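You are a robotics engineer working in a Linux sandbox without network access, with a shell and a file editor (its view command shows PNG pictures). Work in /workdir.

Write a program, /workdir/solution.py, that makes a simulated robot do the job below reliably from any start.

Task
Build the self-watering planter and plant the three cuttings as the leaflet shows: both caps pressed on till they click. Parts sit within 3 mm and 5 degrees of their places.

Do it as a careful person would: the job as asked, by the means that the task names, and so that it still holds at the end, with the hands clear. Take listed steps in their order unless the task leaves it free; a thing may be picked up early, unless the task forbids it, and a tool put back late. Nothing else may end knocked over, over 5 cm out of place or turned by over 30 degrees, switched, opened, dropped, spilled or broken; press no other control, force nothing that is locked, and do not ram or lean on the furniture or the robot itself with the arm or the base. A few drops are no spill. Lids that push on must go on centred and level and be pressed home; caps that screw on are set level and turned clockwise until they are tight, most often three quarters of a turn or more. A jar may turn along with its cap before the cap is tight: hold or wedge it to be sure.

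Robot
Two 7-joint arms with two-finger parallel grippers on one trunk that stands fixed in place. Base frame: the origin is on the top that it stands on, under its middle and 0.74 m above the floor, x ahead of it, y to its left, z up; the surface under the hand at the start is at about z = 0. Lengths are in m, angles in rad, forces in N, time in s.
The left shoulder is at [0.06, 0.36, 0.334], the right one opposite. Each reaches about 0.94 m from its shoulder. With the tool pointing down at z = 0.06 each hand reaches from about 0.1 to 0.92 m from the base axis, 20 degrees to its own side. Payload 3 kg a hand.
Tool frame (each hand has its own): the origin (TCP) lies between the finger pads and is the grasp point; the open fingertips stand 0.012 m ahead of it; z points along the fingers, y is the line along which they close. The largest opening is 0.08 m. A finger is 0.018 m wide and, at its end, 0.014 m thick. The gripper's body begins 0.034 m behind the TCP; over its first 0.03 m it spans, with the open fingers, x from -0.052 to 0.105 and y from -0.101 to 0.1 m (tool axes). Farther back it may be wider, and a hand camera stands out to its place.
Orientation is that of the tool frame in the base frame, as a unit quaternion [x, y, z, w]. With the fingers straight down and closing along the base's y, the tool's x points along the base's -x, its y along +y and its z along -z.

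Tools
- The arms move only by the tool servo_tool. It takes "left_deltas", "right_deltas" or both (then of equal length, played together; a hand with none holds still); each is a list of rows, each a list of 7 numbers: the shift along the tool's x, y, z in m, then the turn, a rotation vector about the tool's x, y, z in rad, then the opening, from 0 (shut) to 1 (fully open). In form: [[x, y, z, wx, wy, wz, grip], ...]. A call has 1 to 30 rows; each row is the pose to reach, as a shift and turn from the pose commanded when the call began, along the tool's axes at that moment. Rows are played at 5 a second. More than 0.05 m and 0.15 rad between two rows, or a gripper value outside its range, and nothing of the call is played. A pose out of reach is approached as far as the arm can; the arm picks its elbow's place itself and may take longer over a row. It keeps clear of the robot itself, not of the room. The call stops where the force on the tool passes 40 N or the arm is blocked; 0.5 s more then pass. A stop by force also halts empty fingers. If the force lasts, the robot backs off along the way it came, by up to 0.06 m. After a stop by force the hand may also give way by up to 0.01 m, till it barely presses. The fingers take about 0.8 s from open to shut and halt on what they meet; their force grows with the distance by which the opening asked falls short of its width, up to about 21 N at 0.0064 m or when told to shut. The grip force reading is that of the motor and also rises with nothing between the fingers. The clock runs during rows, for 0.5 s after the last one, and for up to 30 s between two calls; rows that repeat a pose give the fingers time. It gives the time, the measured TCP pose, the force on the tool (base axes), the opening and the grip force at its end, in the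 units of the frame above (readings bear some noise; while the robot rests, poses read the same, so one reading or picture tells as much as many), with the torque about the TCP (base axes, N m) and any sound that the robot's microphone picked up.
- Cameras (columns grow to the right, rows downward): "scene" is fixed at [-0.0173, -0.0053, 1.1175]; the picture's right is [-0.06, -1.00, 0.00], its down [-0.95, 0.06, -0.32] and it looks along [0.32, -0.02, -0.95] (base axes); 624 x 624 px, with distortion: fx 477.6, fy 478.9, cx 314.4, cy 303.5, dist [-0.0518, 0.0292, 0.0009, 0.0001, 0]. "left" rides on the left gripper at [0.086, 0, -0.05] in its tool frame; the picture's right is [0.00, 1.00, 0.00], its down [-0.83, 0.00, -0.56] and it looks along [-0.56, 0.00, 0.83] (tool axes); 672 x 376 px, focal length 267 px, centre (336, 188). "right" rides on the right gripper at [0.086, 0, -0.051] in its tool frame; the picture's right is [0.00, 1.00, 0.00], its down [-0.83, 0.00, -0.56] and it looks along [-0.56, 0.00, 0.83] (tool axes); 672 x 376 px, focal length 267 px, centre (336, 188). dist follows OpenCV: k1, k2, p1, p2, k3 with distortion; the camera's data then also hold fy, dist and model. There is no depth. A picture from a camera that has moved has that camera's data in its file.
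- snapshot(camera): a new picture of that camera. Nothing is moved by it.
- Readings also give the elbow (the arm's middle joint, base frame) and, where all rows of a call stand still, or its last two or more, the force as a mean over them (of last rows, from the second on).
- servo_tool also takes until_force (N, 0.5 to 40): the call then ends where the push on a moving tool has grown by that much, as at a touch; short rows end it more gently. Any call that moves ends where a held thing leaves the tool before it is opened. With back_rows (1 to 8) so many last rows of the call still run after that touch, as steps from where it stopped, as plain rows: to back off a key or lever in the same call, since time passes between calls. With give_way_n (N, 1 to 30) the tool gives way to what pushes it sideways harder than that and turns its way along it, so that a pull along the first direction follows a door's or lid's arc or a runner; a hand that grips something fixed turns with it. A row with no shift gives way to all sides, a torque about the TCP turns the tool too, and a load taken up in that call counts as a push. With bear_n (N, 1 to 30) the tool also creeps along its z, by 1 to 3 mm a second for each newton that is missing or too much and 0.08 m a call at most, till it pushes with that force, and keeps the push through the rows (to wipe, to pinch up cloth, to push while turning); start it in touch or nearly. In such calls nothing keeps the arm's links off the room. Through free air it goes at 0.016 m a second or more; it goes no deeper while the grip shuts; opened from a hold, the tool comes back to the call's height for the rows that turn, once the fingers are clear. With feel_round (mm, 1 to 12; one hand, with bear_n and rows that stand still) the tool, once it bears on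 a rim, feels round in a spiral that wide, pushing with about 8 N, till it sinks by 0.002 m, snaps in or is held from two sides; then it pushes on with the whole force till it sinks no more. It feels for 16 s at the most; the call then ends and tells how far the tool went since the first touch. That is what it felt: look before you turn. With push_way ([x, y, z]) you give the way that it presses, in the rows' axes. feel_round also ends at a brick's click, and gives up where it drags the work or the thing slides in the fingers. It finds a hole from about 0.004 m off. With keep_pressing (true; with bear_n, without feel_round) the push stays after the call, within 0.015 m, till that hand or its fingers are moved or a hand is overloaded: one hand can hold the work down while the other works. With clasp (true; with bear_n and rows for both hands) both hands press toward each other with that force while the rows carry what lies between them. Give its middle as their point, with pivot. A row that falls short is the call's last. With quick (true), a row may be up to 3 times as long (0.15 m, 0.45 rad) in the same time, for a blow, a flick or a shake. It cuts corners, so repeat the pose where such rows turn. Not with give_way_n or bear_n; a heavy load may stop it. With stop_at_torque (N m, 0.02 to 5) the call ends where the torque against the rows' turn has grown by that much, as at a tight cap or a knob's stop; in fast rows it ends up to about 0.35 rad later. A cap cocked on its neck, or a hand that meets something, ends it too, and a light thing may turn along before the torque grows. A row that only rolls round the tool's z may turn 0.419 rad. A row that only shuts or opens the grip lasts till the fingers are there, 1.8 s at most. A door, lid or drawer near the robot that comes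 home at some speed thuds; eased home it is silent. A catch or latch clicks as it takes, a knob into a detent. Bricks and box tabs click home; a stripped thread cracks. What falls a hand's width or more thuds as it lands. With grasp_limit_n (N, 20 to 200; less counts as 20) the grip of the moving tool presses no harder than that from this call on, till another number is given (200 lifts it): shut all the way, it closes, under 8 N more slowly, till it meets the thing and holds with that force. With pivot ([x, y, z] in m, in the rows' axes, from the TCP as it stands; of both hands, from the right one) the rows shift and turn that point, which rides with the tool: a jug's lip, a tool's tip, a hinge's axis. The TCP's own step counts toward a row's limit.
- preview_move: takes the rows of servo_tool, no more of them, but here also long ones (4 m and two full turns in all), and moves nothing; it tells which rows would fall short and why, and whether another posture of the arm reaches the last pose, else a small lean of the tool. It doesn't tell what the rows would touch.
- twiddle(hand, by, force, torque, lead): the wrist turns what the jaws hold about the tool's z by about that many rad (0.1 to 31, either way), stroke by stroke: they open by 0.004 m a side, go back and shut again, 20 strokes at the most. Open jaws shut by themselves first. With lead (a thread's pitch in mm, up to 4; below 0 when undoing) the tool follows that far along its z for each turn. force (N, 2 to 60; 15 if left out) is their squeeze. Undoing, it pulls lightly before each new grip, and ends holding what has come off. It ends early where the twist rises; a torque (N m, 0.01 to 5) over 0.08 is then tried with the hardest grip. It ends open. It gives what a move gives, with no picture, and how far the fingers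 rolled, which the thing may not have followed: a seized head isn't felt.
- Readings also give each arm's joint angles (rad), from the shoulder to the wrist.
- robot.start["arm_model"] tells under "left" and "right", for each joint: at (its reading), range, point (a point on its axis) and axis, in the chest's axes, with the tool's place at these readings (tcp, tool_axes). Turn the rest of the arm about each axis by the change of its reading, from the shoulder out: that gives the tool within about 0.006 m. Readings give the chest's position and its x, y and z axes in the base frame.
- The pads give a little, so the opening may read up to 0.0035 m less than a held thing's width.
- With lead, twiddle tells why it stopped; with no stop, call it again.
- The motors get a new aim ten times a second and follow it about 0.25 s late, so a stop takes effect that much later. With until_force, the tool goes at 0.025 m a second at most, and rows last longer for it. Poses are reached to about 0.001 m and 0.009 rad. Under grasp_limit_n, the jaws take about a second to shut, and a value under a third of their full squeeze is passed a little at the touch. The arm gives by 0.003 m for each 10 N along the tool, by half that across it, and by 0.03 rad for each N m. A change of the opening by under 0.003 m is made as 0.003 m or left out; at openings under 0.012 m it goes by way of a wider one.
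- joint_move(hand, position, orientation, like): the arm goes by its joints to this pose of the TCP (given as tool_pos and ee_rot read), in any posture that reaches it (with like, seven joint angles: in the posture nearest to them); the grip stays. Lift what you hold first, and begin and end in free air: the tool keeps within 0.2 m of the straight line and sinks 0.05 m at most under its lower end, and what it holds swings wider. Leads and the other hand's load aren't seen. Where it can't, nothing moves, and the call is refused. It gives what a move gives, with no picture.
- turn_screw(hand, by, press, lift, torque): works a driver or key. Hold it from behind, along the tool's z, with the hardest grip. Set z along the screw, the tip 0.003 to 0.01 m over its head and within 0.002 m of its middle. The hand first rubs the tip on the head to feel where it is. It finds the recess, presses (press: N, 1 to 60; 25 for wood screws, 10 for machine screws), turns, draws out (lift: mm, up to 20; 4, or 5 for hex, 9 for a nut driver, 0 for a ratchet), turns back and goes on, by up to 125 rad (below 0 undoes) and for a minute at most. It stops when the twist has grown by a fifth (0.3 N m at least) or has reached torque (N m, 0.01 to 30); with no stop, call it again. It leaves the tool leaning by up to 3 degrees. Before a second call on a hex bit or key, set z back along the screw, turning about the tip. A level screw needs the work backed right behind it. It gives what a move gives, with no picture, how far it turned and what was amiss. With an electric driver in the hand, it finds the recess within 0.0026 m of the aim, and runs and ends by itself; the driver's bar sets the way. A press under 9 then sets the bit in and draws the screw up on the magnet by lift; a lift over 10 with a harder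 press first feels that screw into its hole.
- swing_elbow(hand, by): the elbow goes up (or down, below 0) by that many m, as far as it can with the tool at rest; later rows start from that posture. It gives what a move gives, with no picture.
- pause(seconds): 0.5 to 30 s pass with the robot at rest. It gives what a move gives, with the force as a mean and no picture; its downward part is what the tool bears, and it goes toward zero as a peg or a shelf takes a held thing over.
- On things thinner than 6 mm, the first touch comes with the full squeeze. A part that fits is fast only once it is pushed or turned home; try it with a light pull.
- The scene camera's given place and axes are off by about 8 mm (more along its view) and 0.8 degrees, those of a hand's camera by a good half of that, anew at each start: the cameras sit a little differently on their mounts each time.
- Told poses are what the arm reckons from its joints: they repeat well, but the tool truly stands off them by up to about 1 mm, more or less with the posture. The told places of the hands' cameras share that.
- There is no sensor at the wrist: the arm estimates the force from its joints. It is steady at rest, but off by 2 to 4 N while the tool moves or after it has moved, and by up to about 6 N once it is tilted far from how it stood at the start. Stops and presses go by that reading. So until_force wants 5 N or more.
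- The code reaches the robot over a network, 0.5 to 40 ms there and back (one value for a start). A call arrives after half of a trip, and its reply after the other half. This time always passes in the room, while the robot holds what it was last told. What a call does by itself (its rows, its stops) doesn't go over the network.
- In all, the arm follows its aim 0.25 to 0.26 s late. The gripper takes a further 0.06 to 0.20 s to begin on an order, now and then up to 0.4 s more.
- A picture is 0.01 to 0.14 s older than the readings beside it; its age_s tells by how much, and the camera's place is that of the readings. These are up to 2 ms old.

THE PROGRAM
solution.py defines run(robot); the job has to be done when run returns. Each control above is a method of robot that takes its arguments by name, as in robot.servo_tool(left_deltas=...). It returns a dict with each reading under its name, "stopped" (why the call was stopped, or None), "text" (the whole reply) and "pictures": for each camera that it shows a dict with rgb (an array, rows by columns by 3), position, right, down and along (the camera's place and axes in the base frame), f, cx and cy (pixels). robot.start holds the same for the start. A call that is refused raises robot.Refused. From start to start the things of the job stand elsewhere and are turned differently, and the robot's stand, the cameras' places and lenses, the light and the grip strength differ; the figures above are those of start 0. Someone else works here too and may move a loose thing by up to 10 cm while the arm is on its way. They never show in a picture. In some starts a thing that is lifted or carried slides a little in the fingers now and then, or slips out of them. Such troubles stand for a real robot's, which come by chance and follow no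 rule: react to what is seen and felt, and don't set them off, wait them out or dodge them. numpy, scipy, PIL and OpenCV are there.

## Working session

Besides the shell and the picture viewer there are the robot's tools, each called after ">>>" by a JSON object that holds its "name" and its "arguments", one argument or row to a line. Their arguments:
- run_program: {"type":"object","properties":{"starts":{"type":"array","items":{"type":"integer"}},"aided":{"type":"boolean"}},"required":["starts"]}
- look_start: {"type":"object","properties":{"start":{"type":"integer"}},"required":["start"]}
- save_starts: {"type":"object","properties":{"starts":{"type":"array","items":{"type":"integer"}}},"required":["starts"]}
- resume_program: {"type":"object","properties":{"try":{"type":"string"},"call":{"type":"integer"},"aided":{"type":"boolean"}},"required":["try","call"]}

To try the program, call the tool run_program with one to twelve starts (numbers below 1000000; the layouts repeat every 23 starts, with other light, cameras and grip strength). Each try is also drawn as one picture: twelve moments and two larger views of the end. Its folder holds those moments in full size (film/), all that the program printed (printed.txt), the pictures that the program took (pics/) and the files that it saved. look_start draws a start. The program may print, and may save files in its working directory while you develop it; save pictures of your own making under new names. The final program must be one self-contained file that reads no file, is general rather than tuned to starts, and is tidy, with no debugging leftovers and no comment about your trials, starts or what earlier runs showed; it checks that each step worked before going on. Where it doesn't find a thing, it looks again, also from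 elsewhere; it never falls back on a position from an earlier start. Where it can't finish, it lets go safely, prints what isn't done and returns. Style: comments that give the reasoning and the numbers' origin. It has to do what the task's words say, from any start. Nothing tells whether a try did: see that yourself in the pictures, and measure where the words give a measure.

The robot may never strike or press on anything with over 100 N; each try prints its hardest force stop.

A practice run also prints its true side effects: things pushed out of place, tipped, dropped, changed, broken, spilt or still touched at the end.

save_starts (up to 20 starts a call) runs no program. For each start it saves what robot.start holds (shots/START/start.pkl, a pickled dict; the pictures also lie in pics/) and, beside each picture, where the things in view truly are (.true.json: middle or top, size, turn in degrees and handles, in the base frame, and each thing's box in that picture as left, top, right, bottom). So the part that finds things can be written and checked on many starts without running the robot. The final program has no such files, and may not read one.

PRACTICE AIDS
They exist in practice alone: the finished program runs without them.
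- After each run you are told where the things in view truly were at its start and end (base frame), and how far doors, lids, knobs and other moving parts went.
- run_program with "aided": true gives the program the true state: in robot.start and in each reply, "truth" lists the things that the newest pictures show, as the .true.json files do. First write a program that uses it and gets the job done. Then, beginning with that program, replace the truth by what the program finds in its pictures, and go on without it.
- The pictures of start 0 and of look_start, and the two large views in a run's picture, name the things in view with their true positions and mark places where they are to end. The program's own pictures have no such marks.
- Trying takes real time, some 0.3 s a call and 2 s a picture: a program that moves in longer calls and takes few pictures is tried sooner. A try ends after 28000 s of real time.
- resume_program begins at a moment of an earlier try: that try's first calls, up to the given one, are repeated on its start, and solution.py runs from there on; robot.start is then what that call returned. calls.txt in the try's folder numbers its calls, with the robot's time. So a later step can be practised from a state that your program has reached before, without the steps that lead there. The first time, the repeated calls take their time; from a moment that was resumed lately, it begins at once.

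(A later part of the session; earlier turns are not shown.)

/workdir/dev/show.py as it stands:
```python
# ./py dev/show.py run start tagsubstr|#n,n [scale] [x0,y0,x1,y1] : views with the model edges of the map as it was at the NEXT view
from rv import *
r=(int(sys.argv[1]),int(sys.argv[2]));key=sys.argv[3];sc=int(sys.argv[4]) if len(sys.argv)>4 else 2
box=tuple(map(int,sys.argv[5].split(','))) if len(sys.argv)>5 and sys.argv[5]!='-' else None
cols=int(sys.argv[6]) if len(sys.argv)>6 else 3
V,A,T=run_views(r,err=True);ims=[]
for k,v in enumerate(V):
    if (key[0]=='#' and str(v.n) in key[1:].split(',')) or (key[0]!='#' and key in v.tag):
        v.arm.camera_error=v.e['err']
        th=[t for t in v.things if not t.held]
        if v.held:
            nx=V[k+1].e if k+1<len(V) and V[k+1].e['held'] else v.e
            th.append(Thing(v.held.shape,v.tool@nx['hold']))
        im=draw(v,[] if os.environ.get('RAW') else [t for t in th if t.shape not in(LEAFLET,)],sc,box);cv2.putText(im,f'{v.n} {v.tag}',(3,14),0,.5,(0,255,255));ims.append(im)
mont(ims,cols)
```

View /workdir/runs/015_start0/film.png

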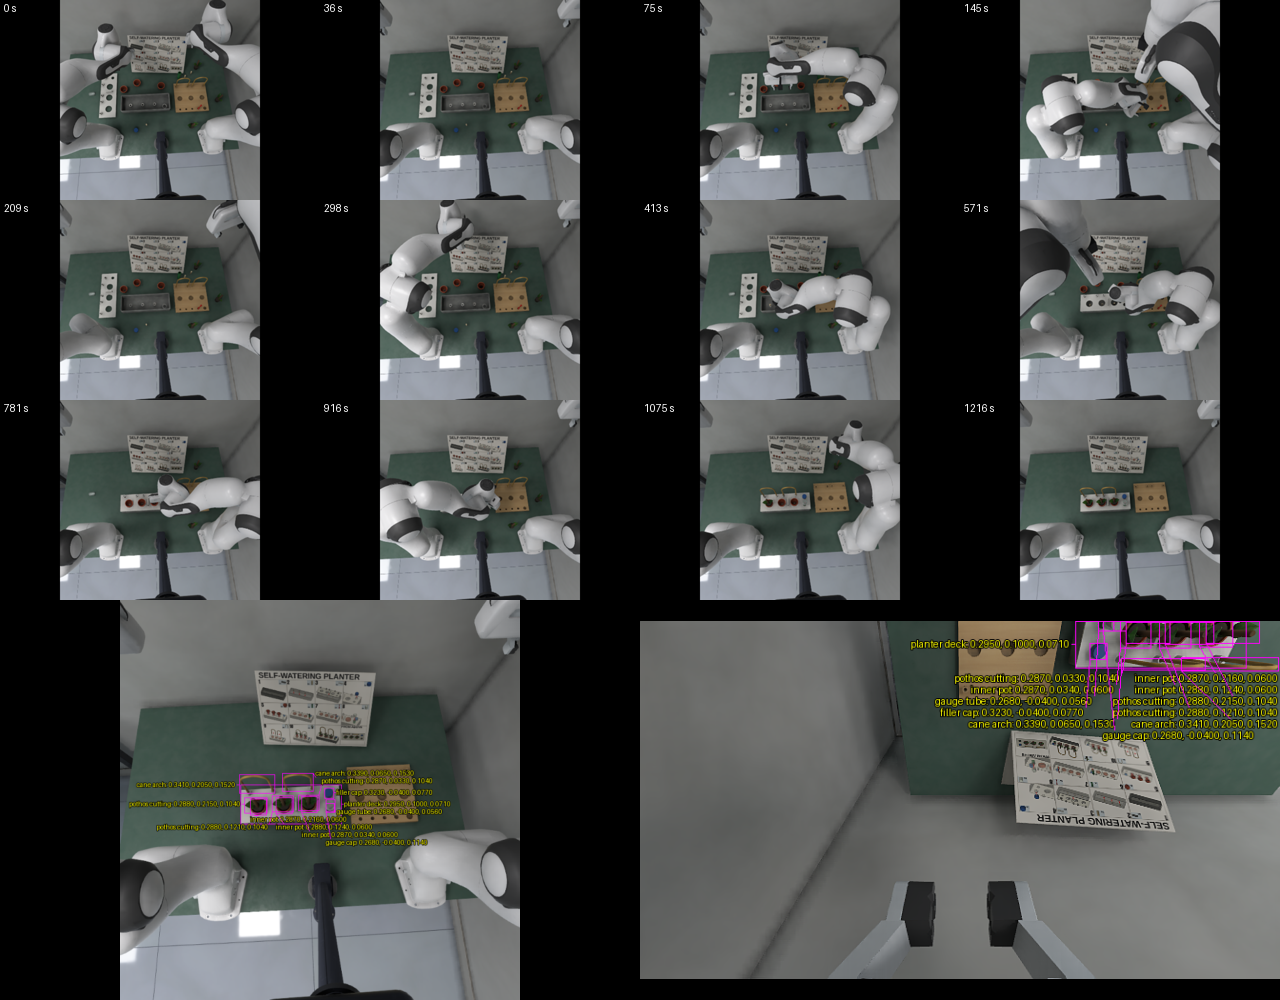

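```bash
cd /workdir; grep -v "  hold\|  measure\|  width" runs/015_start0/log.txt | cut -c1-190; cat /tmp/s1.txt /tmp/s2.txt | grep -v "^[0-9]* [0-9]*s $" | tail -n +12 | cut -c1-150
```

```text
[11s #8]   posture left [-12.4  -0.3  12.1   0.2   0.6   0.1  -0.8]
[18s #14]   posture left [16.5 -0.2 -8.6 -0.4 -4.8  0.4  6. ]
[27s #21]   posture right [-13.4  -0.1  13.1  -0.2   0.4   0.3  -0.9]
[34s #27]   posture right [16.4 -0.5 -8.8 -0.1 -4.7  0.5  6.2]
[39s #30]   posture left [ 15.    0.3 -16.5   0.4   3.   -0.3  -1.7]
[43s #35] table [ -58. -543.  779.  750.]
[48s #36]   posture left [-27.2  -0.7  27.3  -0.1   1.6   0.5  -1.4]
[52s #40]   posture left [-13.   -0.4  13.2  -0.4   5.7   1.   -4.1]
[60s #46]   posture left [  9.9  -0.4 -10.   -0.   -4.2   0.    3.2]
[69s #52]   posture left [18.3 -1.  -9.6  0.  -5.3  0.5  7.2]
[75s #55]   posture right [-24.3   1.8  26.2   0.7  -7.7  -2.8   5.2]
[88s #66] calib 0.96 [array([ 2.5,  2.1, -1.5]), array([-0.2, -0.1, -2.6])] [295.9  99.5   0. ]
[88s #66] find parts board [ 332. -245.   15.] True 2.27/0.65@331,-245,15/0 1.76/0.65@321,-235,15/0 None
[88s #66] find deck [386. 390.  18.] True 2.23/0.60@385,389,18/0 1.67/0.60@385,389,18/0 [ 0.7 -0.4  0. ] tilt 0.0/0 yaw 0.1/0.0
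[88s #66] find leaflet [652.  -7. 132.] True 1.84/0.63@652,-7,132/0 None
[88s #66] find cane arch [ 416. -183.   93.] True 2.05/0.57@416,-183,93/0 1.85/0.50@416,-308,92/0 [ 1.4 -0.3  1.1] tilt 0.0/0 yaw 90.0/-90.0
[88s #66] find cane arch [ 416. -308.   92.] True 1.76/0.44@416,-308,92/0 [ 1.1 -0.2  0.1] tilt 0.0/0 yaw -90.2/-90.0
[88s #66] find pot [463. 163.  20.] True 2.08/0.57@462,162,20/0 2.02/0.56@427,-23,20/0 [ 1.7 -0.   0. ] tilt 0.0/0
[88s #66] find pot [428. -23.  20.] True 2.01/0.56@427,-23,20/0 1.93/0.50@414,264,20/0 [ 2.  -0.2  0. ] tilt 0.0/0
[88s #66] find pot [414. 265.  20.] True 1.96/0.51@414,264,20/0 1.50/0.45@413,265,22/8 [ 1.3 -0.2  0. ] tilt 0.0/0
[88s #66] find gauge tube [ 501. -167.   48.] True 2.06/0.60@501,-167,47/0 1.87/0.50@501,-167,47/0 [ 1.1 -0.4 -0.5] tilt 0.0/0
[88s #66] find gauge float [ 237. -291.   58.] True 1.90/0.45@236,-290,57/0 1.79/0.39@236,-290,58/0 [ 1.7 -0.6 -0.2] tilt 0.0/0
[88s #66] find filler cap [104. 175.  10.] True 2.09/0.59@103,174,10/0 1.95/0.62@106,173,13/13 [ 1.7 -1.1  0. ] tilt 0.0/0
[88s #66] find cutting [ 110. -225.   60.] False 1.69/0.37@110,-225,60/0 1.65/0.38@583,-319,60/0 [ 0.3 -2.3  0. ] tilt 0.0/0 yaw 83.5/83.0
[88s #66] find cutting [ 584. -320.   60.] False 1.65/0.38@583,-319,60/0 1.59/0.36@297,-448,60/0 [2.8 0.4 0. ] tilt 0.0/0 yaw -88.2/-90.0
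[88s #66] find cutting [ 297. -448.   60.] False 1.59/0.36@297,-448,60/0 0.97/0.29@298,-424,58/34 [0.2 1.  0. ] tilt 0.0/0 yaw -25.1/-25.0
[88s #66] find wick [137.  98.  18.] True 2.33/0.68@137,98,18/0 2.30/0.67@137,98,18/0 [ 1.2 -0.8  0. ] tilt 0.0/0
[88s #66] find wick [ 505. -218.   18.] True 2.28/0.69@505,-218,18/0 2.22/0.69@505,-218,18/178 [ 1.1 -0.2  0. ] tilt 0.0/0
[88s #66] find wick [ 536. -272.   18.] True 1.99/0.57@536,-271,18/0 1.93/0.53@536,-272,18/0 [ 1.2 -0.8  0. ] tilt 0.0/0
[88s #66] find gauge cap [399. 518.  19.] False 1.35/0.40@398,517,18/77 1.31/0.40@398,518,18/104 [ 1.6 -2.3  3.7] tilt 77.5/90
[122s #67]   posture right [14.8 -1.2 -8.   0.7 -4.3 -0.2  5.8]
[129s #70]   posture left [-24.2   3.1  28.3   1.9 -19.4  -6.1  10.8]
[136s #76]   posture right [10.8 -0.5 -5.8  0.3 -3.   0.   4. ]
[140s #79]   posture left [-12.4   0.6  12.6   0.2  -1.9  -3.3  -0.4]
[145s #83]   posture right [-36.3  -2.7  18.5  -0.5  10.7   1.5 -13.8]
[156s #88]   posture left [ 45.   -3.7 -22.   -1.7 -13.5   3.   18. ]
[159s #90] TROUBLE the right arm finds no free way
[159s #90] TROUBLE the right arm finds no free way
[166s #91]   posture right [ 27.   -1.6 -14.2  -0.   -7.7   0.9  10.1]
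[174s #94]   posture left [-18.8   3.3  26.2   1.4 -18.8  -6.6   9.3]
[178s #98]   posture right [ 9.5 -0.2 -5.  -0.  -2.9  0.   3.2]
[185s #103]   posture right [-37.4  -3.1  18.8  -0.6  11.4   1.7 -15.1]
[197s #110]   posture right [ 20.8  -0.8 -10.9  -0.4  -6.2   1.    8. ]
[202s #114] inspect cutting 5 [ 110. -224.   60.] 1.55/0.35@109,-224,60/0 [-0.4 -1.4  0. ] tilt 0.0/0 yaw 83.2/83.0
[209s #115]   posture left [ 44.   -4.6 -21.6  -0.4 -13.5   2.3  17.5]
[216s #118]   posture right [ 11.1   0.1 -11.    0.1   4.3   0.   -3.2]
[221s #122]   posture right [-10.    0.1   9.7  -0.   -4.2   0.1   3. ]
[226s #126]   posture right [-9.   0.1  8.6 -0.3 -3.2  0.6  2.2]
[240s #134] inspect cutting 5 [ 582. -319.   60.] 1.73/0.44@582,-318,60/0 [1.2 1.2 0. ] tilt 0.0/0 yaw -90.1/-90.0
[250s #136]   posture left [-11.6   2.5  22.5  -1.3 -20.4   2.1   7.2]
[259s #140]   posture left [ 30.2  -1.7 -15.7  -0.5  -8.8   1.   11.6]
[266s #143]   posture right [ 18.6  -1.1 -21.4  -0.1  -9.6   0.8   6.7]
[274s #149]   posture right [ 17.3  -1.2 -18.8   0.2  -8.1  -0.7   6.6]
[281s #153]   posture right [-39.1  -3.2  19.3  -0.5  12.    1.7 -15.8]
[290s #156]   posture left [-15.7   3.2  30.2   1.5 -29.4  -3.   10.4]
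[293s #159] inspect cutting 5 [ 296. -448.   60.] 1.72/0.44@296,-447,60/0 [-0.5  1.3  0. ] tilt 0.0/0 yaw -24.2/-25.0
[302s #161]   posture left [ 42.1   3.4 -36.6  -0.7  25.1   0.9 -18.2]
[312s #167]   posture left [ 13.4   0.4 -12.2  -0.2   4.7   0.2  -3.3]
[325s #174]   posture left [-20.    0.4  18.9  -0.3  -4.8   0.5   3.5]
[327s #177] inspect gauge cap 5 [397. 521.  15.] 1.66/0.39@397,520,15/89 1.55/0.39@397,519,15/89 [0.2 0.5 0.2] tilt 89.3/90
[327s #177] PLAN wick right [137.2  98.2  18. ] g 0 p13y-6 p13y-19 0.34 True
[334s #178]   posture left [-26.   -2.2  13.5   0.5   7.7   0.4 -10.1]
[344s #182]   posture right [-43.    2.7  41.4   0.3 -13.4  -1.9   9.6]
[369s #202]   fed True [ 0.4  0.8 -0.4] [ 0.2 -0.5  2.5]
[374s #205]   sits wick 0.75 52 0.71590984 [-0.2 -0.  -0.4] 0.00 err [ 0.6 -0.2 -0.4] tilt 0.0/0
[374s #205]   TRUE ([0.287, 0.214, 0.026], [0.008, 0.044], 0, -3.0)
[375s #206] PLAN wick right [ 536.2 -271.8   18. ] g 0 p-2y172 p-2y130 1.42 True
[390s #208]   posture right [ 32.4  -1.5 -31.3   0.7  11.8  -0.8  -8.5]
[409s #221]   posture right [-40.7   3.9  40.2   0.1 -18.5   0.7  12.9]
[421s #230]   fed True [-0.1  0.5  0.1] [ 0.9 -0.5  1. ]
[425s #233]   sits wick 0.86 58 0.9213047 [ 0.1 -0.1 -0.6] 0.00 err [ 0.3  0.5 -0.6] tilt 0.0/0
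[425s #233]   TRUE ([0.287, 0.124, 0.026], [0.008, 0.044], 0, -146.0)
[427s #234] PLAN wick right [ 505.1 -218.2   18. ] g 0 p-14y153 p-14y42 1.96 True
[438s #236]   posture right [ 21.5   0.9 -21.3  -0.2   6.6   1.   -4.9]
[457s #249]   posture right [-30.   -0.5  31.    0.4   4.5  -1.   -2.9]
[468s #258]   fed True [-0.8 -0.2  0.1] [ 0.3 -0.8  2.4]
[472s #261]   sits wick 0.84 62 0.89757097 [-0.2  0.  -0.5] 0.00 err [ 0.9  0.3 -0.5] tilt 0.0/0
[472s #261]   TRUE ([0.287, 0.034, 0.026], [0.008, 0.044], 0, 144.0)
[474s #262] PLAN deck left [385.7 389.6  18. ] g 0 p14y90 p14y0 0.08 True
[484s #263]   posture right [ 28.3  -1.4 -14.6  -0.7  -8.5   1.2  10.8]
[508s #278]   posture left [-25.6  -0.4  26.   -0.4   4.    1.   -3. ]
[518s #287]   fed True [-0.2  0.3  3.8] [-2.1 -0.3 -1.1]
[524s #288] STOP servo_tool stopped in row 3 (left hand): it sank and bears again, or is held from two sides; the commanded pose is now the measured one
[524s #288]   felt [-1.   1.7 -0.1] [-1.9 -1.  -1.2]
[528s #291]   sits deck 0.83 288 0.47300637 [-1.   1.   0.6] 0.39 err [-0.1 -0.8  0.6] tilt 0.0/0 yaw -90.2/-90.0
[528s #291]   TRUE ([0.295, 0.101, 0.071], [0.053, 0.089], 0, -90.0)
[529s #292] PLAN filler cap right [103.7 174.9  10. ] g 0 p20y-22 p20y139 0.19 True
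[542s #295]   posture right [-34.8   3.1  33.9   1.6 -21.8  -5.3  15.2]
[571s #316]   fed True [-0.6  0.   1. ] [ 0.4 -3.7  1.3]
[575s #319]   sits filler cap 0.99 123 0.9256654 [ 0.2 -0.6  0.4] 0.00 err [ 0.  -0.2 -0.6] tilt 0.0/0
[575s #319]   TRUE ([0.323, -0.04, 0.078], [0.068, 0.088], 0, 52.0)
[581s #321]   posture right [ 34.3  -3.  -17.3   0.1 -10.4   0.9  13.5]
[590s #325]   posture left [-9.7  0.3  9.5 -0.3 -1.3  0.2  0.8]
[596s #330]   touch [ 1.2 -1.5  1.2] [-1.1 -0.1  0.9]
[598s #331]   pressed 15 [ 1.4 -2.   1.2] [-1.5 -0.4  0.8] False
[602s #333]   pressed 25 [ 1.5 -2.4  0.9] [-3.4  5.4 16.5] False
[607s #335]   pressed 35 [ 1.2 -1.9  0. ] [-1.3 -1.   1.8] True
[610s #337] PLAN pot left [414.3 264.8  20. ] g 0 p31y7 p31y-76 0.70 True
[617s #339]   posture left [ 17.6   0.2 -17.5   0.4   3.6   0.1  -2.8]
[635s #352]   posture left [-16.3  -0.6  16.9   0.3   3.3  -1.1  -2.6]
[646s #361]   fed True [-0.5  0.4  0.4] [-3.4  0.9 -1. ]
[650s #364]   sits pot 1.00 208 0.927744 [-0.2  0.4 -0.1] 0.00 err [ 1.2 -0.5 -0.1] tilt 0.0/0
[650s #364]   TRUE ([0.287, 0.216, 0.06], [0.04, 0.08], 0, 79.0)
[652s #365] PLAN pot left [462.7 163.   20. ] g 0 p18y-37 p18y-73 0.47 True
[681s #385]   fed True [ 0.4 -0.8  0.5] [-1.7  0.4  0.1]
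[685s #388]   sits pot 1.00 208 0.9059228 [ 0.7 -0.5  0.2] 0.00 err [ 0.6 -0.4  0.2] tilt 0.0/0
[685s #388]   TRUE ([0.288, 0.125, 0.06], [0.04, 0.08], 0, -46.0)
[686s #389] PLAN pot right [428.  -23.2  20. ] g 0 p9y17 p9y96 0.38 True
[692s #390]   posture left [16.5 -0.8 -8.6  0.  -4.7  0.1  6.2]
[700s #394]   posture right [-18.4   1.1  18.   -0.   -7.6  -0.4   5.4]
[728s #414]   fed True [-0.4  0.1  0.2] [-1.  -1.5  2. ]
[732s #417]   sits pot 0.99 190 0.84864175 [-0.  -0.6  0.3] 0.00 err [0.4 0.  0.3] tilt 0.0/0
[732s #417]   TRUE ([0.287, 0.034, 0.06], [0.04, 0.08], 0, 117.0)
[733s #418] PLAN gauge tube right [ 501.1 -167.4   47.5] g 0 p5y151 p5y5 1.04 True
[739s #420]   posture right [-11.1  -0.2  10.9   0.2  -1.4  -0.4   0.7]
[760s #434]   posture right [-26.6  -1.6  27.6  -0.7  11.    1.7  -8.3]
[777s #444]   fed True [ 0.7 -0.   0.3] [ 0.9 -1.9  1.5]
[782s #447]   sits gauge tube 0.68 103 0.7333974 [ 0.4 -0.1  0.2] 0.00 err [ 0.7 -1.1 -0.3] tilt 0.0/0
[782s #447]   TRUE ([0.267, -0.04, 0.056], [0.008, 0.103], 0, -36.0)
[783s #448] PLAN gauge float left [ 236.7 -290.6   57.8] g 0 p-6y-176 p-6y-8 0.66 True
[788s #449]   posture right [ 25.6  -1.9 -13.4   0.2  -7.6   0.6   9.6]
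[798s #453]   posture left [-11.2   3.6  13.7  -0.3  -9.8   1.2   5.9]
[839s #475]   fed True [ 2.1 -1.5  0.9] [-3.   0.4  0.2]
[844s #478]   sits gauge float 0.96 23 0.8764434 [ 0.4 -0.1  1.3] 0.00 err [-0.5 -0.5  0.8] tilt 0.0/0
[844s #478]   TRUE ([0.269, -0.04, 0.065], [0.012, 0.117], 0, 77.0)
[845s #479] PLAN gauge cap left [397.2 520.5  15.2] g 0 p50y97 p-40y166 0.67 True
[848s #480]   posture right [13.4 -0.3 -7.1 -0.1 -3.8  0.3  4.8]
[857s #484]   posture left [ 41.2   5.6 -41.3  -1.6  12.4  10.2  -9.3]
[882s #498]   posture left [-61.3  18.4  66.6   0.9 -27.9  -4.4  22.9]
[894s #507]   fed True [ 0.4 -0.   2.1] [-2.4  0.6  2.7]
[898s #510]   sits gauge cap 0.84 160 0.41378045 [ 0.7 -0.2  1.4] 0.00 err [ 1.2 -0.3  0.4] tilt 0.0/0
[898s #510]   TRUE ([0.267, -0.04, 0.115], [0.096, 0.134], 0, -14.0)
[904s #513]   posture left [-8.5 -0.3  8.7  0.5  1.  -0.6 -0.5]
[909s #518]   touch [0.6 0.1 1.5] [-1.3 -0.6  2.4]
[912s #519]   pressed 15 [0.6 0.6 1.4] [-2.2 -1.7  3.6] False
[916s #521]   pressed 25 [ 1.1 -0.4  0.9] [-2.9  0.6 15.3] False
[921s #523]   pressed 35 [ 1.4 -1.4  0. ] [-3.7  4.9 30.1] True
[925s #526] PLAN cane arch right [ 416.4 -183.3   93.1] g 0 p2y90 p2y90 0.04 True
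[953s #540]   posture right [-20.1   1.4  22.5  -0.4  -6.8   0.5   4.4]
[964s #549]   fed True [0.5 0.5 1. ] [ 1.  -4.6  1.8]
[968s #552]   sits cane arch 0.94 270 0.7175433 [-1.1  0.1 -0.4] 0.28 err [-0.2 -0.5  0.1] tilt 0.0/0 yaw 90.4/-90.0
[968s #552]   TRUE ([0.341, 0.205, 0.152], [0.065, 0.24], 0, -90.0)
[970s #553] PLAN cane arch right [ 416.1 -308.2   92.1] g 0 p-2y90 p-2y90 0.04 True
[976s #555]   posture right [ 22.1  -2.  -22.7  -0.2 -14.6   1.   11.1]
[993s #568]   posture right [-29.5  -0.8  28.6  -0.1   4.5   0.5  -3.4]
[1005s #577]   fed True [ 0.7  0.4 -0.5] [-0.3 -3.3  1.2]
[1009s #580]   sits cane arch 0.51 326 0.7022317 [-2.4 -0.1  0.9] 1.15 err [ 0.6 -0.6  0.3] tilt 0.0/2 yaw -91.0/-90.0
[1009s #580]   TRUE ([0.339, 0.065, 0.153], [0.065, 0.24], 2, -90.0)
[1011s #581] PLAN cutting right [ 109.6 -224.4   60. ] g 0 p64y29 p64y-144 1.48 True
[1019s #583]   posture right [ 11.4  -0.3 -11.6   0.1  -0.4   0.1   0.5]
[1046s #597]   posture right [-32.4  -0.4  32.6   0.5  -1.2   3.2  -1.4]
[1060s #606]   fed True [ 0.1  0.7 -0.7] [ 1.1 -5.4  4.2]
[1064s #609]   sits cutting 0.73 41 0.4713641 [0.9 0.7 0.7] 0.05 err [0.1 1.  0.7] tilt 0.0/0 yaw -89.9/-90.0
[1064s #609]   TRUE ([0.288, 0.215, 0.104], [0.044, 0.164], 0, -90.0)
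[1066s #610] PLAN cutting right [ 582.2 -318.8   60. ] g 0 p0y180 p0y180 0.27 True
[1074s #612]   posture right [ 61.4   5.3 -61.9   0.5  13.7   0.2  -9.6]
[1097s #626]   posture right [-35.4   0.5  35.5  -0.3  -2.2   0.4   1.4]
[1111s #635]   fed True [ 0.7 -0.6  0.7] [-0.1 -3.4  2.2]
[1115s #638]   sits cutting 0.69 124 0.4173837 [ 0.2 -1.6 -1.1] 0.92 err [-0.1  1.4 -1.1] tilt 0.0/0 yaw -88.9/-88.0
[1115s #638]   TRUE ([0.288, 0.121, 0.104], [0.044, 0.164], 0, -88.0)
[1117s #639] PLAN cutting right [ 296.5 -447.7   60. ] g 0 p34y-70 p34y-136 0.89 True
[1166s #662]   fed True [-0.1  0.6 -0.2] [ 1.2 -3.6  2.3]
[1170s #665]   sits cutting 0.68 91 0.4973002 [ 0.5  0.6 -1.2] 0.79 err [ 0.9  1.  -1.2] tilt 0.0/0 yaw -90.6/-92.0
[1170s #665]   TRUE ([0.287, 0.033, 0.104], [0.044, 0.164], 0, -92.0)
[1182s #668]   posture left [-29.7  -6.1  27.2  -0.5  21.8   5.4 -21.8]
[1188s #672]   posture left [ 45.1  -4.7 -22.2  -0.5 -13.7   2.3  18. ]
[1195s #675]   posture right [-31.   -2.7  29.8   0.2   9.8   0.6  -8. ]
[1204s #682]   sits deck 0.92 732 0.6899929 [-0.  -0.  -0.2] 0.00 err [ 0.9 -0.6 -0.2] tilt 0.0/0 yaw -89.9/-90.0
[1204s #682]   sits filler cap 0.95 131 0.8101404 [ 0.2  0.  -0.1] 0.00 err [ 1.5 -0.5 -0.1] tilt 0.0/0
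[1204s #682]   sits pot 0.98 242 0.70284337 [0.1 0.7 0. ] 0.00 err [ 0.8 -0.9  0. ] tilt 0.0/0
[1204s #682]   sits pot 0.95 306 0.72222537 [ 1.  -1.2  0.4] 0.00 err [ 0.9 -0.8  0.4] tilt 0.0/0
[1204s #682]   sits pot 0.94 276 0.6155306 [-0.1 -0.9  0.4] 0.00 err [ 1.  -0.5  0.4] tilt 0.0/0
[1204s #682]   sits gauge tube 0.89 44 0.43870333 [ 0.1 -0.5  0.4] 0.00 err [ 0.4 -1.1 -0.1] tilt 0.0/0
[1204s #682]   sits gauge float 0.00 0 1.00 [0. 0. 0.] 0.00 err [-0.5  1.2 -0.5] tilt 0.0/0
[1204s #682]   sits gauge cap 0.79 184 0.7005014 [ 0.2 -0.9  1.1] 0.00 err [ 0.7 -0.6  1.1] tilt 0.0/0
[1204s #682]   sits cane arch 0.92 978 0.85433173 [-0.6  0.  -0.1] 0.06 err [ 0.1 -0.4  0.3] tilt 0.0/0 yaw 90.2/-90.0
[1204s #682]   sits cane arch 0.78 793 0.8622779 [-3.   0.1 -0.1] 0.04 err [ 0.1 -0.4 -0.6] tilt 0.0/1 yaw -89.8/-90.0
[1204s #682]   sits cutting 0.86 223 0.30459687 [1.7 0.4 0.3] 0.08 err [0.9 0.7 0.3] tilt 0.0/0 yaw -89.9/-90.0
[1204s #682]   sits cutting 0.87 305 0.47048968 [ 1.6 -1.8  0.3] 1.57 err [1.4 1.3 0.3] tilt 0.0/0 yaw -88.3/-88.0
[1204s #682]   sits cutting 0.81 283 0.5253229 [1.2 0.6 0.4] 1.41 err [1.6 1.  0.4] tilt 0.0/0 yaw -91.3/-92.0
[1214s #684]   posture right [ 27.8  -1.5 -14.1  -0.6  -8.4   1.1  10.8]
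[1216s #686] cpu 162.32
12 82s leaflet[665. -30. 132.] d[-26.9  15.2   0. ] ax0 y2.0 2.02/0.71@638,-14,132/0
   wick[ 256. -195.   17.] d[ 1.  -2.2  1.3] ax22 y-0.0 1.44/0.38@257,-197,18/153 1.44/0.38@256,-198,18/26
13 84s deck[316. 409.  18.] d[-90.2 -11.3   0. ] ax0 y-0.1 1.93/0.62@225,397,18/0 1.63/0.62@233,398,18/0
   leaflet[665.  70. 132.] d[  1.3 -14.2   0. ] ax0 y0.1 1.91/0.62@666,55,132/0
14 91s cutting[  75. -152.   60.] d[-0.   0.5  0. ] ax0 y36.3 1.64/0.37@74,-151,60/0 0.94/0.36@74,-151,59/167
   wick[  22. -166.   18.] d[-14.7 -11.4   0. ] ax0 y0.0 1.85/0.47@7,-177,18/0 1.75/0.47@7,-177,18/179
   gauge cap[193. 591.  15.] d[-0.6 -2.9  0.3] ax179 y0.0 1.17/0.24@192,588,15/91 1.15/0.31@192,592,19/0
15 82s leaflet[ 665. -230.  132.] d[-11.  -70.4   0. ] ax0 y-3.3 1.99/0.71@654,-300,132/0
   cutting[ 230. -740.   60.] d[ 4.7 -0.5  0. ] ax0 y0.7 1.68/0.34@234,-740,60/0 1.65/0.39@502,-728,60/0
16 85s leaflet[665.  70. 132.] d[  0.8 -21.3   0. ] ax0 y-0.4 1.99/0.70@665,48,132/0
   cutting[ 566. -237.   60.] d[-0.2 -2.5  0. ] ax0 y-3.3 1.60/0.42@565,-239,60/0 1.58/0.41@508,-366,60/0
18 132s leaflet[665. -30. 132.] d[ -9.2 -43.1   0. ] ax0 y2.8 2.09/0.74@655,-73,132/0
19 88s leaflet[665. -30. 132.] d[-14.6 -36.7   0. ] ax0 y1.8 2.10/0.72@650,-66,132/0
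20 84s trough[295. 200.  30.] d[-16.4  49.7   0. ] ax0 y-179.9 1.16/0.46@0,0,0/0
   deck[343. 468.  18.] d[69.1  2.1  0. ] ax0 y179.7 1.29/0.45@412,470,18/0 1.29/0.45@414,470,18/0
   leaflet[665. 170. 132.] d[-15.6   2.4   0. ] ax0 y2.6 2.02/0.67@649,172,132/0
21 82s gauge cap[280. 391.  15.] d[ 3.3 -1.1  4. ] ax90 y-0.0 1.12/0.30@283,389,19/0 1.08/0.30@283,388,19/179
22 70s leaflet[665. 170. 132.] d[-47.5  45.8   0. ] ax0 y0.0 1.76/0.66@617,215,132/0
   wick[331. -11.   6.] d[0.1 1.8 2.2] ax7 y0.0 1.89/0.57@331,-9,8/82 1.83/0.57@330,-8,8/99
```

```bash
cd /workdir; head -12 /tmp/s1.txt | tail -n +5| cut -c1-150; tail -n +13 /tmp/s1.txt | cut -c1-150; awk '/PLAN cane arch/{n++} n>=2' runs/015_start0/log.txt | grep -v posture | head -64 | cut -c1-170; export OMP_NUM_THREADS=1; ./py dev/show.py 15 0 '#627,629,631,637,655,657,659,664' 2 180,100,500,376 3; grep -n "" /dev/null; ./py - <<'EOF'
import pickle
d=pickle.load(open('runs/015_start0/dev.pkl','rb'))
print([(v['n'],v['tag']) for v in d['views'] if 'cutting' in v['tag'] and v['n']>600 or 'gauge cap' in v['tag']])
EOF
```

```text
4 78s leaflet[665.  70. 132.] d[-19.4 -13.    0. ] ax0 y2.8 2.04/0.67@645,56,132/0
   wick[ 112. -235.   18.] d[-5.  -3.3  0.7] ax17 y-0.0 1.93/0.61@106,-238,18/17 1.88/0.60@105,-240,18/26
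5 79s 
6 75s 
7 89s wick[ 145. -268.   18.] d[-3.2 -5.2  0.6] ax22 y-0.0 1.85/0.58@141,-273,18/21 1.82/0.57@141,-273,18/22
8 130s 
9 76s filler cap[201. 336.  10.] d[-0.4 -6.2  5.6] ax24 y-0.0 1.96/0.60@200,329,15/23 1.91/0.57@200,331,14/18
   cutting[   4. -564.   60.] d[ -5.3 -14.3   0. ] ax0 y-123.1 0.85/0.15@-1,-578,60/0 0.76/0.22@32,-533,43/59
10 77s filler cap[150. 670.  10.] d[ 3.1 -2.8  4.9] ax20 y0.0 1.74/0.53@153,667,14/20 1.64/0.50@153,666,15/23
0 83s 
[970s #553] PLAN cane arch right [ 416.1 -308.2   92.1] g 0 p-2y90 p-2y90 0.04 True
[979s #558]   measure cane arch 0.93 227 0.84194636 [-0.5  0.5  0. ] err [0.6 0.3 0.1] tilt 0.0/0 yaw -90.0/-90.0
[980s #560]   measure cane arch 0.95 256 0.8330417 [0.1 0.4 0. ] err [0.7 0.7 0.1] tilt 0.0/0 yaw -89.9/-90.0
[984s #563]   measure cane arch 0.95 333 0.80056006 [-0.   0.1  0. ] err [0.6 0.8 0.1] tilt 0.0/0 yaw -89.8/-90.0
[986s #564]   width 7.10
[988s #566]   hold 0.50 0.98 251 [-0.1 -0.6 -0.3] [-0.3  0.1 -0.2] err [0.3 0.2 0.1] tilt 0.3/0 yaw -89.7/-90.0
[997s #572]   hold 0.50 0.90 251 [ 0.1 -0.   0.3] [-0.  -0.1  0. ] err [ 0.6 -0.2 -0.8] tilt 0.3/0 yaw -89.2/-90.0
[997s #572]   measure deck 0.98 120 0.75434077 [-0.5  0.2  0. ] err [ 0.6 -0.5 -0. ] tilt 0.0/0 yaw -89.8/-90.0
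[999s #574]   hold 0.50 0.92 252 [-0.1  0.  -0.2] [0.  0.4 0. ] err [ 0.4 -1.2 -0.6] tilt 0.4/0 yaw -89.7/-90.0
[999s #574]   measure deck 0.98 122 0.74493206 [ 0.3 -0.2  0. ] err [ 0.9 -0.7 -0. ] tilt 0.0/0 yaw -89.8/-90.0
[1005s #577]   fed True [ 0.7  0.4 -0.5] [-0.3 -3.3  1.2]
[1009s #580]   sits cane arch 0.51 326 0.7022317 [-2.4 -0.1  0.9] 1.15 err [ 0.6 -0.6  0.3] tilt 0.0/2 yaw -91.0/-90.0
[1009s #580]   TRUE ([0.339, 0.065, 0.153], [0.065, 0.24], 2, -90.0)
[1011s #581] PLAN cutting right [ 109.6 -224.4   60. ] g 0 p64y29 p64y-144 1.48 True
[1021s #586]   measure cutting 0.95 119 0.42406496 [ 0.4 -0.4  0. ] err [-0.  -1.7  0. ] tilt 0.0/0 yaw 83.6/83.0
[1022s #588]   measure cutting 0.86 95 0.3583516 [-0.   0.1  0. ] err [-0.1 -1.6  0. ] tilt 0.0/0 yaw 82.8/83.0
[1026s #591]   measure cutting 0.82 96 0.38470855 [ 0.  -0.3  0. ] err [-0.1 -1.8  0. ] tilt 0.0/0 yaw 82.9/83.0
[1029s #592]   width 10.90
[1030s #594]   hold 0.50 0.85 72 [-0.2 -0.4 -0.3] [ 0.5 -0.4 -0.3] err [ 0.2 -2.3  0.3] tilt 0.4/0 yaw 83.4/83.0
[1050s #601]   hold 0.50 0.94 69 [-0.1 -0.1 -0. ] [ 0.1 -0.  -0.3] err [ 0.3  1.1 -0. ] tilt 0.4/0 yaw -89.1/-90.0
[1050s #601]   measure pot 1.00 42 1.00 [-0.2  0.6  0. ] err [ 0.4 -1.1  0. ] tilt 0.0/0
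[1051s #603]   hold 0.50 0.94 70 [-0. -0.  0.] [-0.  -0.  -0.1] err [ 0.1  0.7 -1. ] tilt 0.1/0 yaw -89.6/-90.0
[1051s #603]   measure pot 0.98 46 1.00 [-0.3  0.3  0. ] err [ 0.1 -0.8  0. ] tilt 0.0/0
[1060s #606]   fed True [ 0.1  0.7 -0.7] [ 1.1 -5.4  4.2]
[1064s #609]   sits cutting 0.73 41 0.4713641 [0.9 0.7 0.7] 0.05 err [0.1 1.  0.7] tilt 0.0/0 yaw -89.9/-90.0
[1064s #609]   TRUE ([0.288, 0.215, 0.104], [0.044, 0.164], 0, -90.0)
[1066s #610] PLAN cutting right [ 582.2 -318.8   60. ] g 0 p0y180 p0y180 0.27 True
[1078s #615]   measure cutting 0.80 154 0.441881 [0.  0.1 0. ] err [1.2 1.3 0. ] tilt 0.0/0 yaw -89.8/-90.0
[1080s #617]   measure cutting 0.78 215 0.4828474 [-0.4  0.2  0. ] err [0.8 1.5 0. ] tilt 0.0/0 yaw -90.8/-90.0
[1084s #620]   measure cutting 0.77 300 0.52760106 [ 0.  -0.1  0. ] err [0.8 1.5 0. ] tilt 0.0/0 yaw -91.1/-90.0
[1086s #621]   width 11.20
[1087s #623]   hold 0.50 0.73 263 [-0.4 -0.5 -0.6] [-0.  -0.5 -0.1] err [1.  1.6 0. ] tilt 0.2/0 yaw -90.9/-90.0
[1087s #623]   hold 3.00 0.68 263 [-3.1 -0.2  0.6] [ 0.2  0.7 -0.8] err [-0.5  1.4 -1.1] tilt 0.9/0 yaw -90.2/-90.0
[1087s #623]   hold 7.00 0.70 260 [-4.1 -0.2  1.1] [ 0.2  1.1 -0.8] err [-1.1  1.5 -1.7] tilt 1.4/0 yaw -90.3/-90.0
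[1101s #630]   hold 0.50 0.80 266 [ 0.  -0.1 -0. ] [0.  0.  0.4] err [0.6 1.4 0.1] tilt 0.3/0 yaw -90.2/-89.0
[1101s #630]   hold 3.00 0.75 265 [-0.4 -0.1  0.2] [ 0.1  0.2 -0. ] err [ 0.3  1.4 -0.1] tilt 0.1/0 yaw -89.8/-89.0
[1101s #630]   hold 7.00 0.73 262 [-0.7 -0.   0.3] [ 0.1  0.3 -0.3] err [ 0.1  1.3 -0.2] tilt 0.0/0 yaw -89.5/-89.0
[1101s #630]   measure pot 0.89 100 0.76202846 [ 0.1 -0.2  0. ] err [0.9 0.1 0. ] tilt 0.0/0
[1103s #632]   hold 0.50 0.69 253 [ 0. -0. -0.] [-0.   0.   0.2] err [0.9 1.6 0.1] tilt 0.2/0 yaw -90.3/-89.0
[1103s #632]   hold 3.00 0.65 265 [-3.7  0.3  1.7] [ 0.2  1.6 -0.9] err [-1.3  1.4 -1.7] tilt 1.8/0 yaw -89.3/-89.0
[1103s #632]   hold 7.00 0.67 264 [-5.3  0.3  2.5] [ 0.1  2.3 -0.8] err [-2.2  1.4 -2.5] tilt 2.4/0 yaw -89.4/-89.0
[1103s #632]   measure pot 0.88 93 0.7249595 [-0.2 -0.   0. ] err [ 0.7  0.  -0. ] tilt 0.0/0
[1111s #635]   fed True [ 0.7 -0.6  0.7] [-0.1 -3.4  2.2]
[1115s #638]   sits cutting 0.69 124 0.4173837 [ 0.2 -1.6 -1.1] 0.92 err [-0.1  1.4 -1.1] tilt 0.0/0 yaw -88.9/-88.0
[1115s #638]   TRUE ([0.288, 0.121, 0.104], [0.044, 0.164], 0, -88.0)
[1117s #639] PLAN cutting right [ 296.5 -447.7   60. ] g 0 p34y-70 p34y-136 0.89 True
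[1128s #643]   measure cutting 0.77 111 0.4426563 [-0.2  0.1  0. ] err [-0.8  1.3  0. ] tilt 0.0/0 yaw -23.7/-25.0
[1130s #645]   measure cutting 0.70 125 0.44229665 [-0.4 -0.1  0. ] err [-1.2  1.2  0. ] tilt 0.0/0 yaw -23.8/-25.0
[1134s #648]   measure cutting 0.62 143 0.4719725 [-0.2 -0.4  0. ] err [-1.3  0.7  0. ] tilt 0.0/0 yaw -23.5/-25.0
[1136s #649]   width 10.90
[1138s #651]   hold 0.50 0.72 105 [-0.1 -0.1 -0. ] [ 0.3  0.1 -0.6] err [ 0.3  0.7 -0. ] tilt 0.3/0 yaw -22.8/-25.0
[1138s #651]   hold 3.00 0.73 104 [-0.6 -0.2  0.2] [ 0.3  0.2 -0.6] err [ 0.3  0.6 -0.6] tilt 0.4/0 yaw -22.7/-25.0
[1138s #651]   hold 7.00 0.64 104 [ 0.4  0.  -2.6] [-0.4  1.   0.5] err [0.4 0.5 2.3] tilt 1.1/0 yaw -24.1/-25.0
[1156s #657]   hold 0.50 0.70 105 [-0.1 -0.   0. ] [-0.1  0.1 -0.2] err [1.5 0.7 0.2] tilt 0.2/0 yaw -88.6/-91.0
[1156s #657]   hold 3.00 0.75 104 [-0.8 -0.1  0.5] [-0.1  0.2 -0.3] err [ 1.3  0.6 -0.5] tilt 0.3/0 yaw -88.6/-91.0
[1156s #657]   hold 7.00 0.66 111 [-6.7 -0.7  3.5] [1.4 6.3 0.2] err [ 1.7  3.6 -6.2] tilt 6.6/0 yaw -88.0/-91.0
[1156s #657]   measure pot 0.99 86 0.9307469 [-0.6 -0.6  0. ] err [ 0.5 -0.3 -0. ] tilt 0.0/0
[1157s #659]   hold 0.50 0.68 104 [-0.1 -0.1  0.1] [-0.1  0.  -0.1] err [ 1.6  0.4 -0.3] tilt 0.2/0 yaw -89.9/-92.0
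[1157s #659]   hold 3.00 0.76 103 [-0.9 -0.1  0.5] [-0.1  0.2 -0.2] err [ 1.4  0.2 -1.2] tilt 0.3/0 yaw -89.8/-92.0
[1157s #659]   hold 7.00 0.62 109 [-6.4 -0.6  3.4] [1.3 5.7 0.5] err [ 1.7  3.1 -6.5] tilt 6.0/0 yaw -89.4/-92.0
[1157s #659]   measure pot 1.00 86 0.89549285 [-0.1 -0.4  0. ] err [ 0.4 -0.7 -0. ] tilt 0.0/0
[1166s #662]   fed True [-0.1  0.6 -0.2] [ 1.2 -3.6  2.3]
[1170s #665]   sits cutting 0.68 91 0.4973002 [ 0.5  0.6 -1.2] 0.79 err [ 0.9  1.  -1.2] tilt 0.0/0 yaw -90.6/-92.0
[1170s #665]   TRUE ([0.287, 0.033, 0.104], [0.044, 0.164], 0, -92.0)
(552, 1920, 3)
[(164, 'inspect gauge cap'), (166, 'inspect gauge cap'), (170, 'inspect gauge cap'), (172, 'inspect gauge cap'), (177, 'inspect gauge cap'), (487, 'pick gauge cap'), (489, 'pick gauge cap'), (492, 'pick gauge cap'), (495, 'lifted gauge cap'), (502, 'hover gauge cap'), (504, 'hover gauge cap'), (510, 'left gauge cap'), (516, 'press gauge cap'), (601, 'hover cutting'), (603, 'hover cutting'), (609, 'left cutting'), (615, 'pick cutting'), (617, 'pick cutting'), (620, 'pick cutting'), (623, 'lifted cutting'), (630, 'hover cutting'), (632, 'hover cutting'), (638, 'left cutting'), (643, 'pick cutting'), (645, 'pick cutting'), (648, 'pick cutting'), (651, 'lifted cutting'), (657, 'hover cutting'), (659, 'hover cutting'), (665, 'left cutting')]
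```

```bash
cd /workdir; export OMP_NUM_THREADS=1; RAW=1 ./py dev/show.py 15 0 '#603,609,632,638,659,665' 2 176,16,496,376 3
```

```text
(1440, 1920, 3)
```

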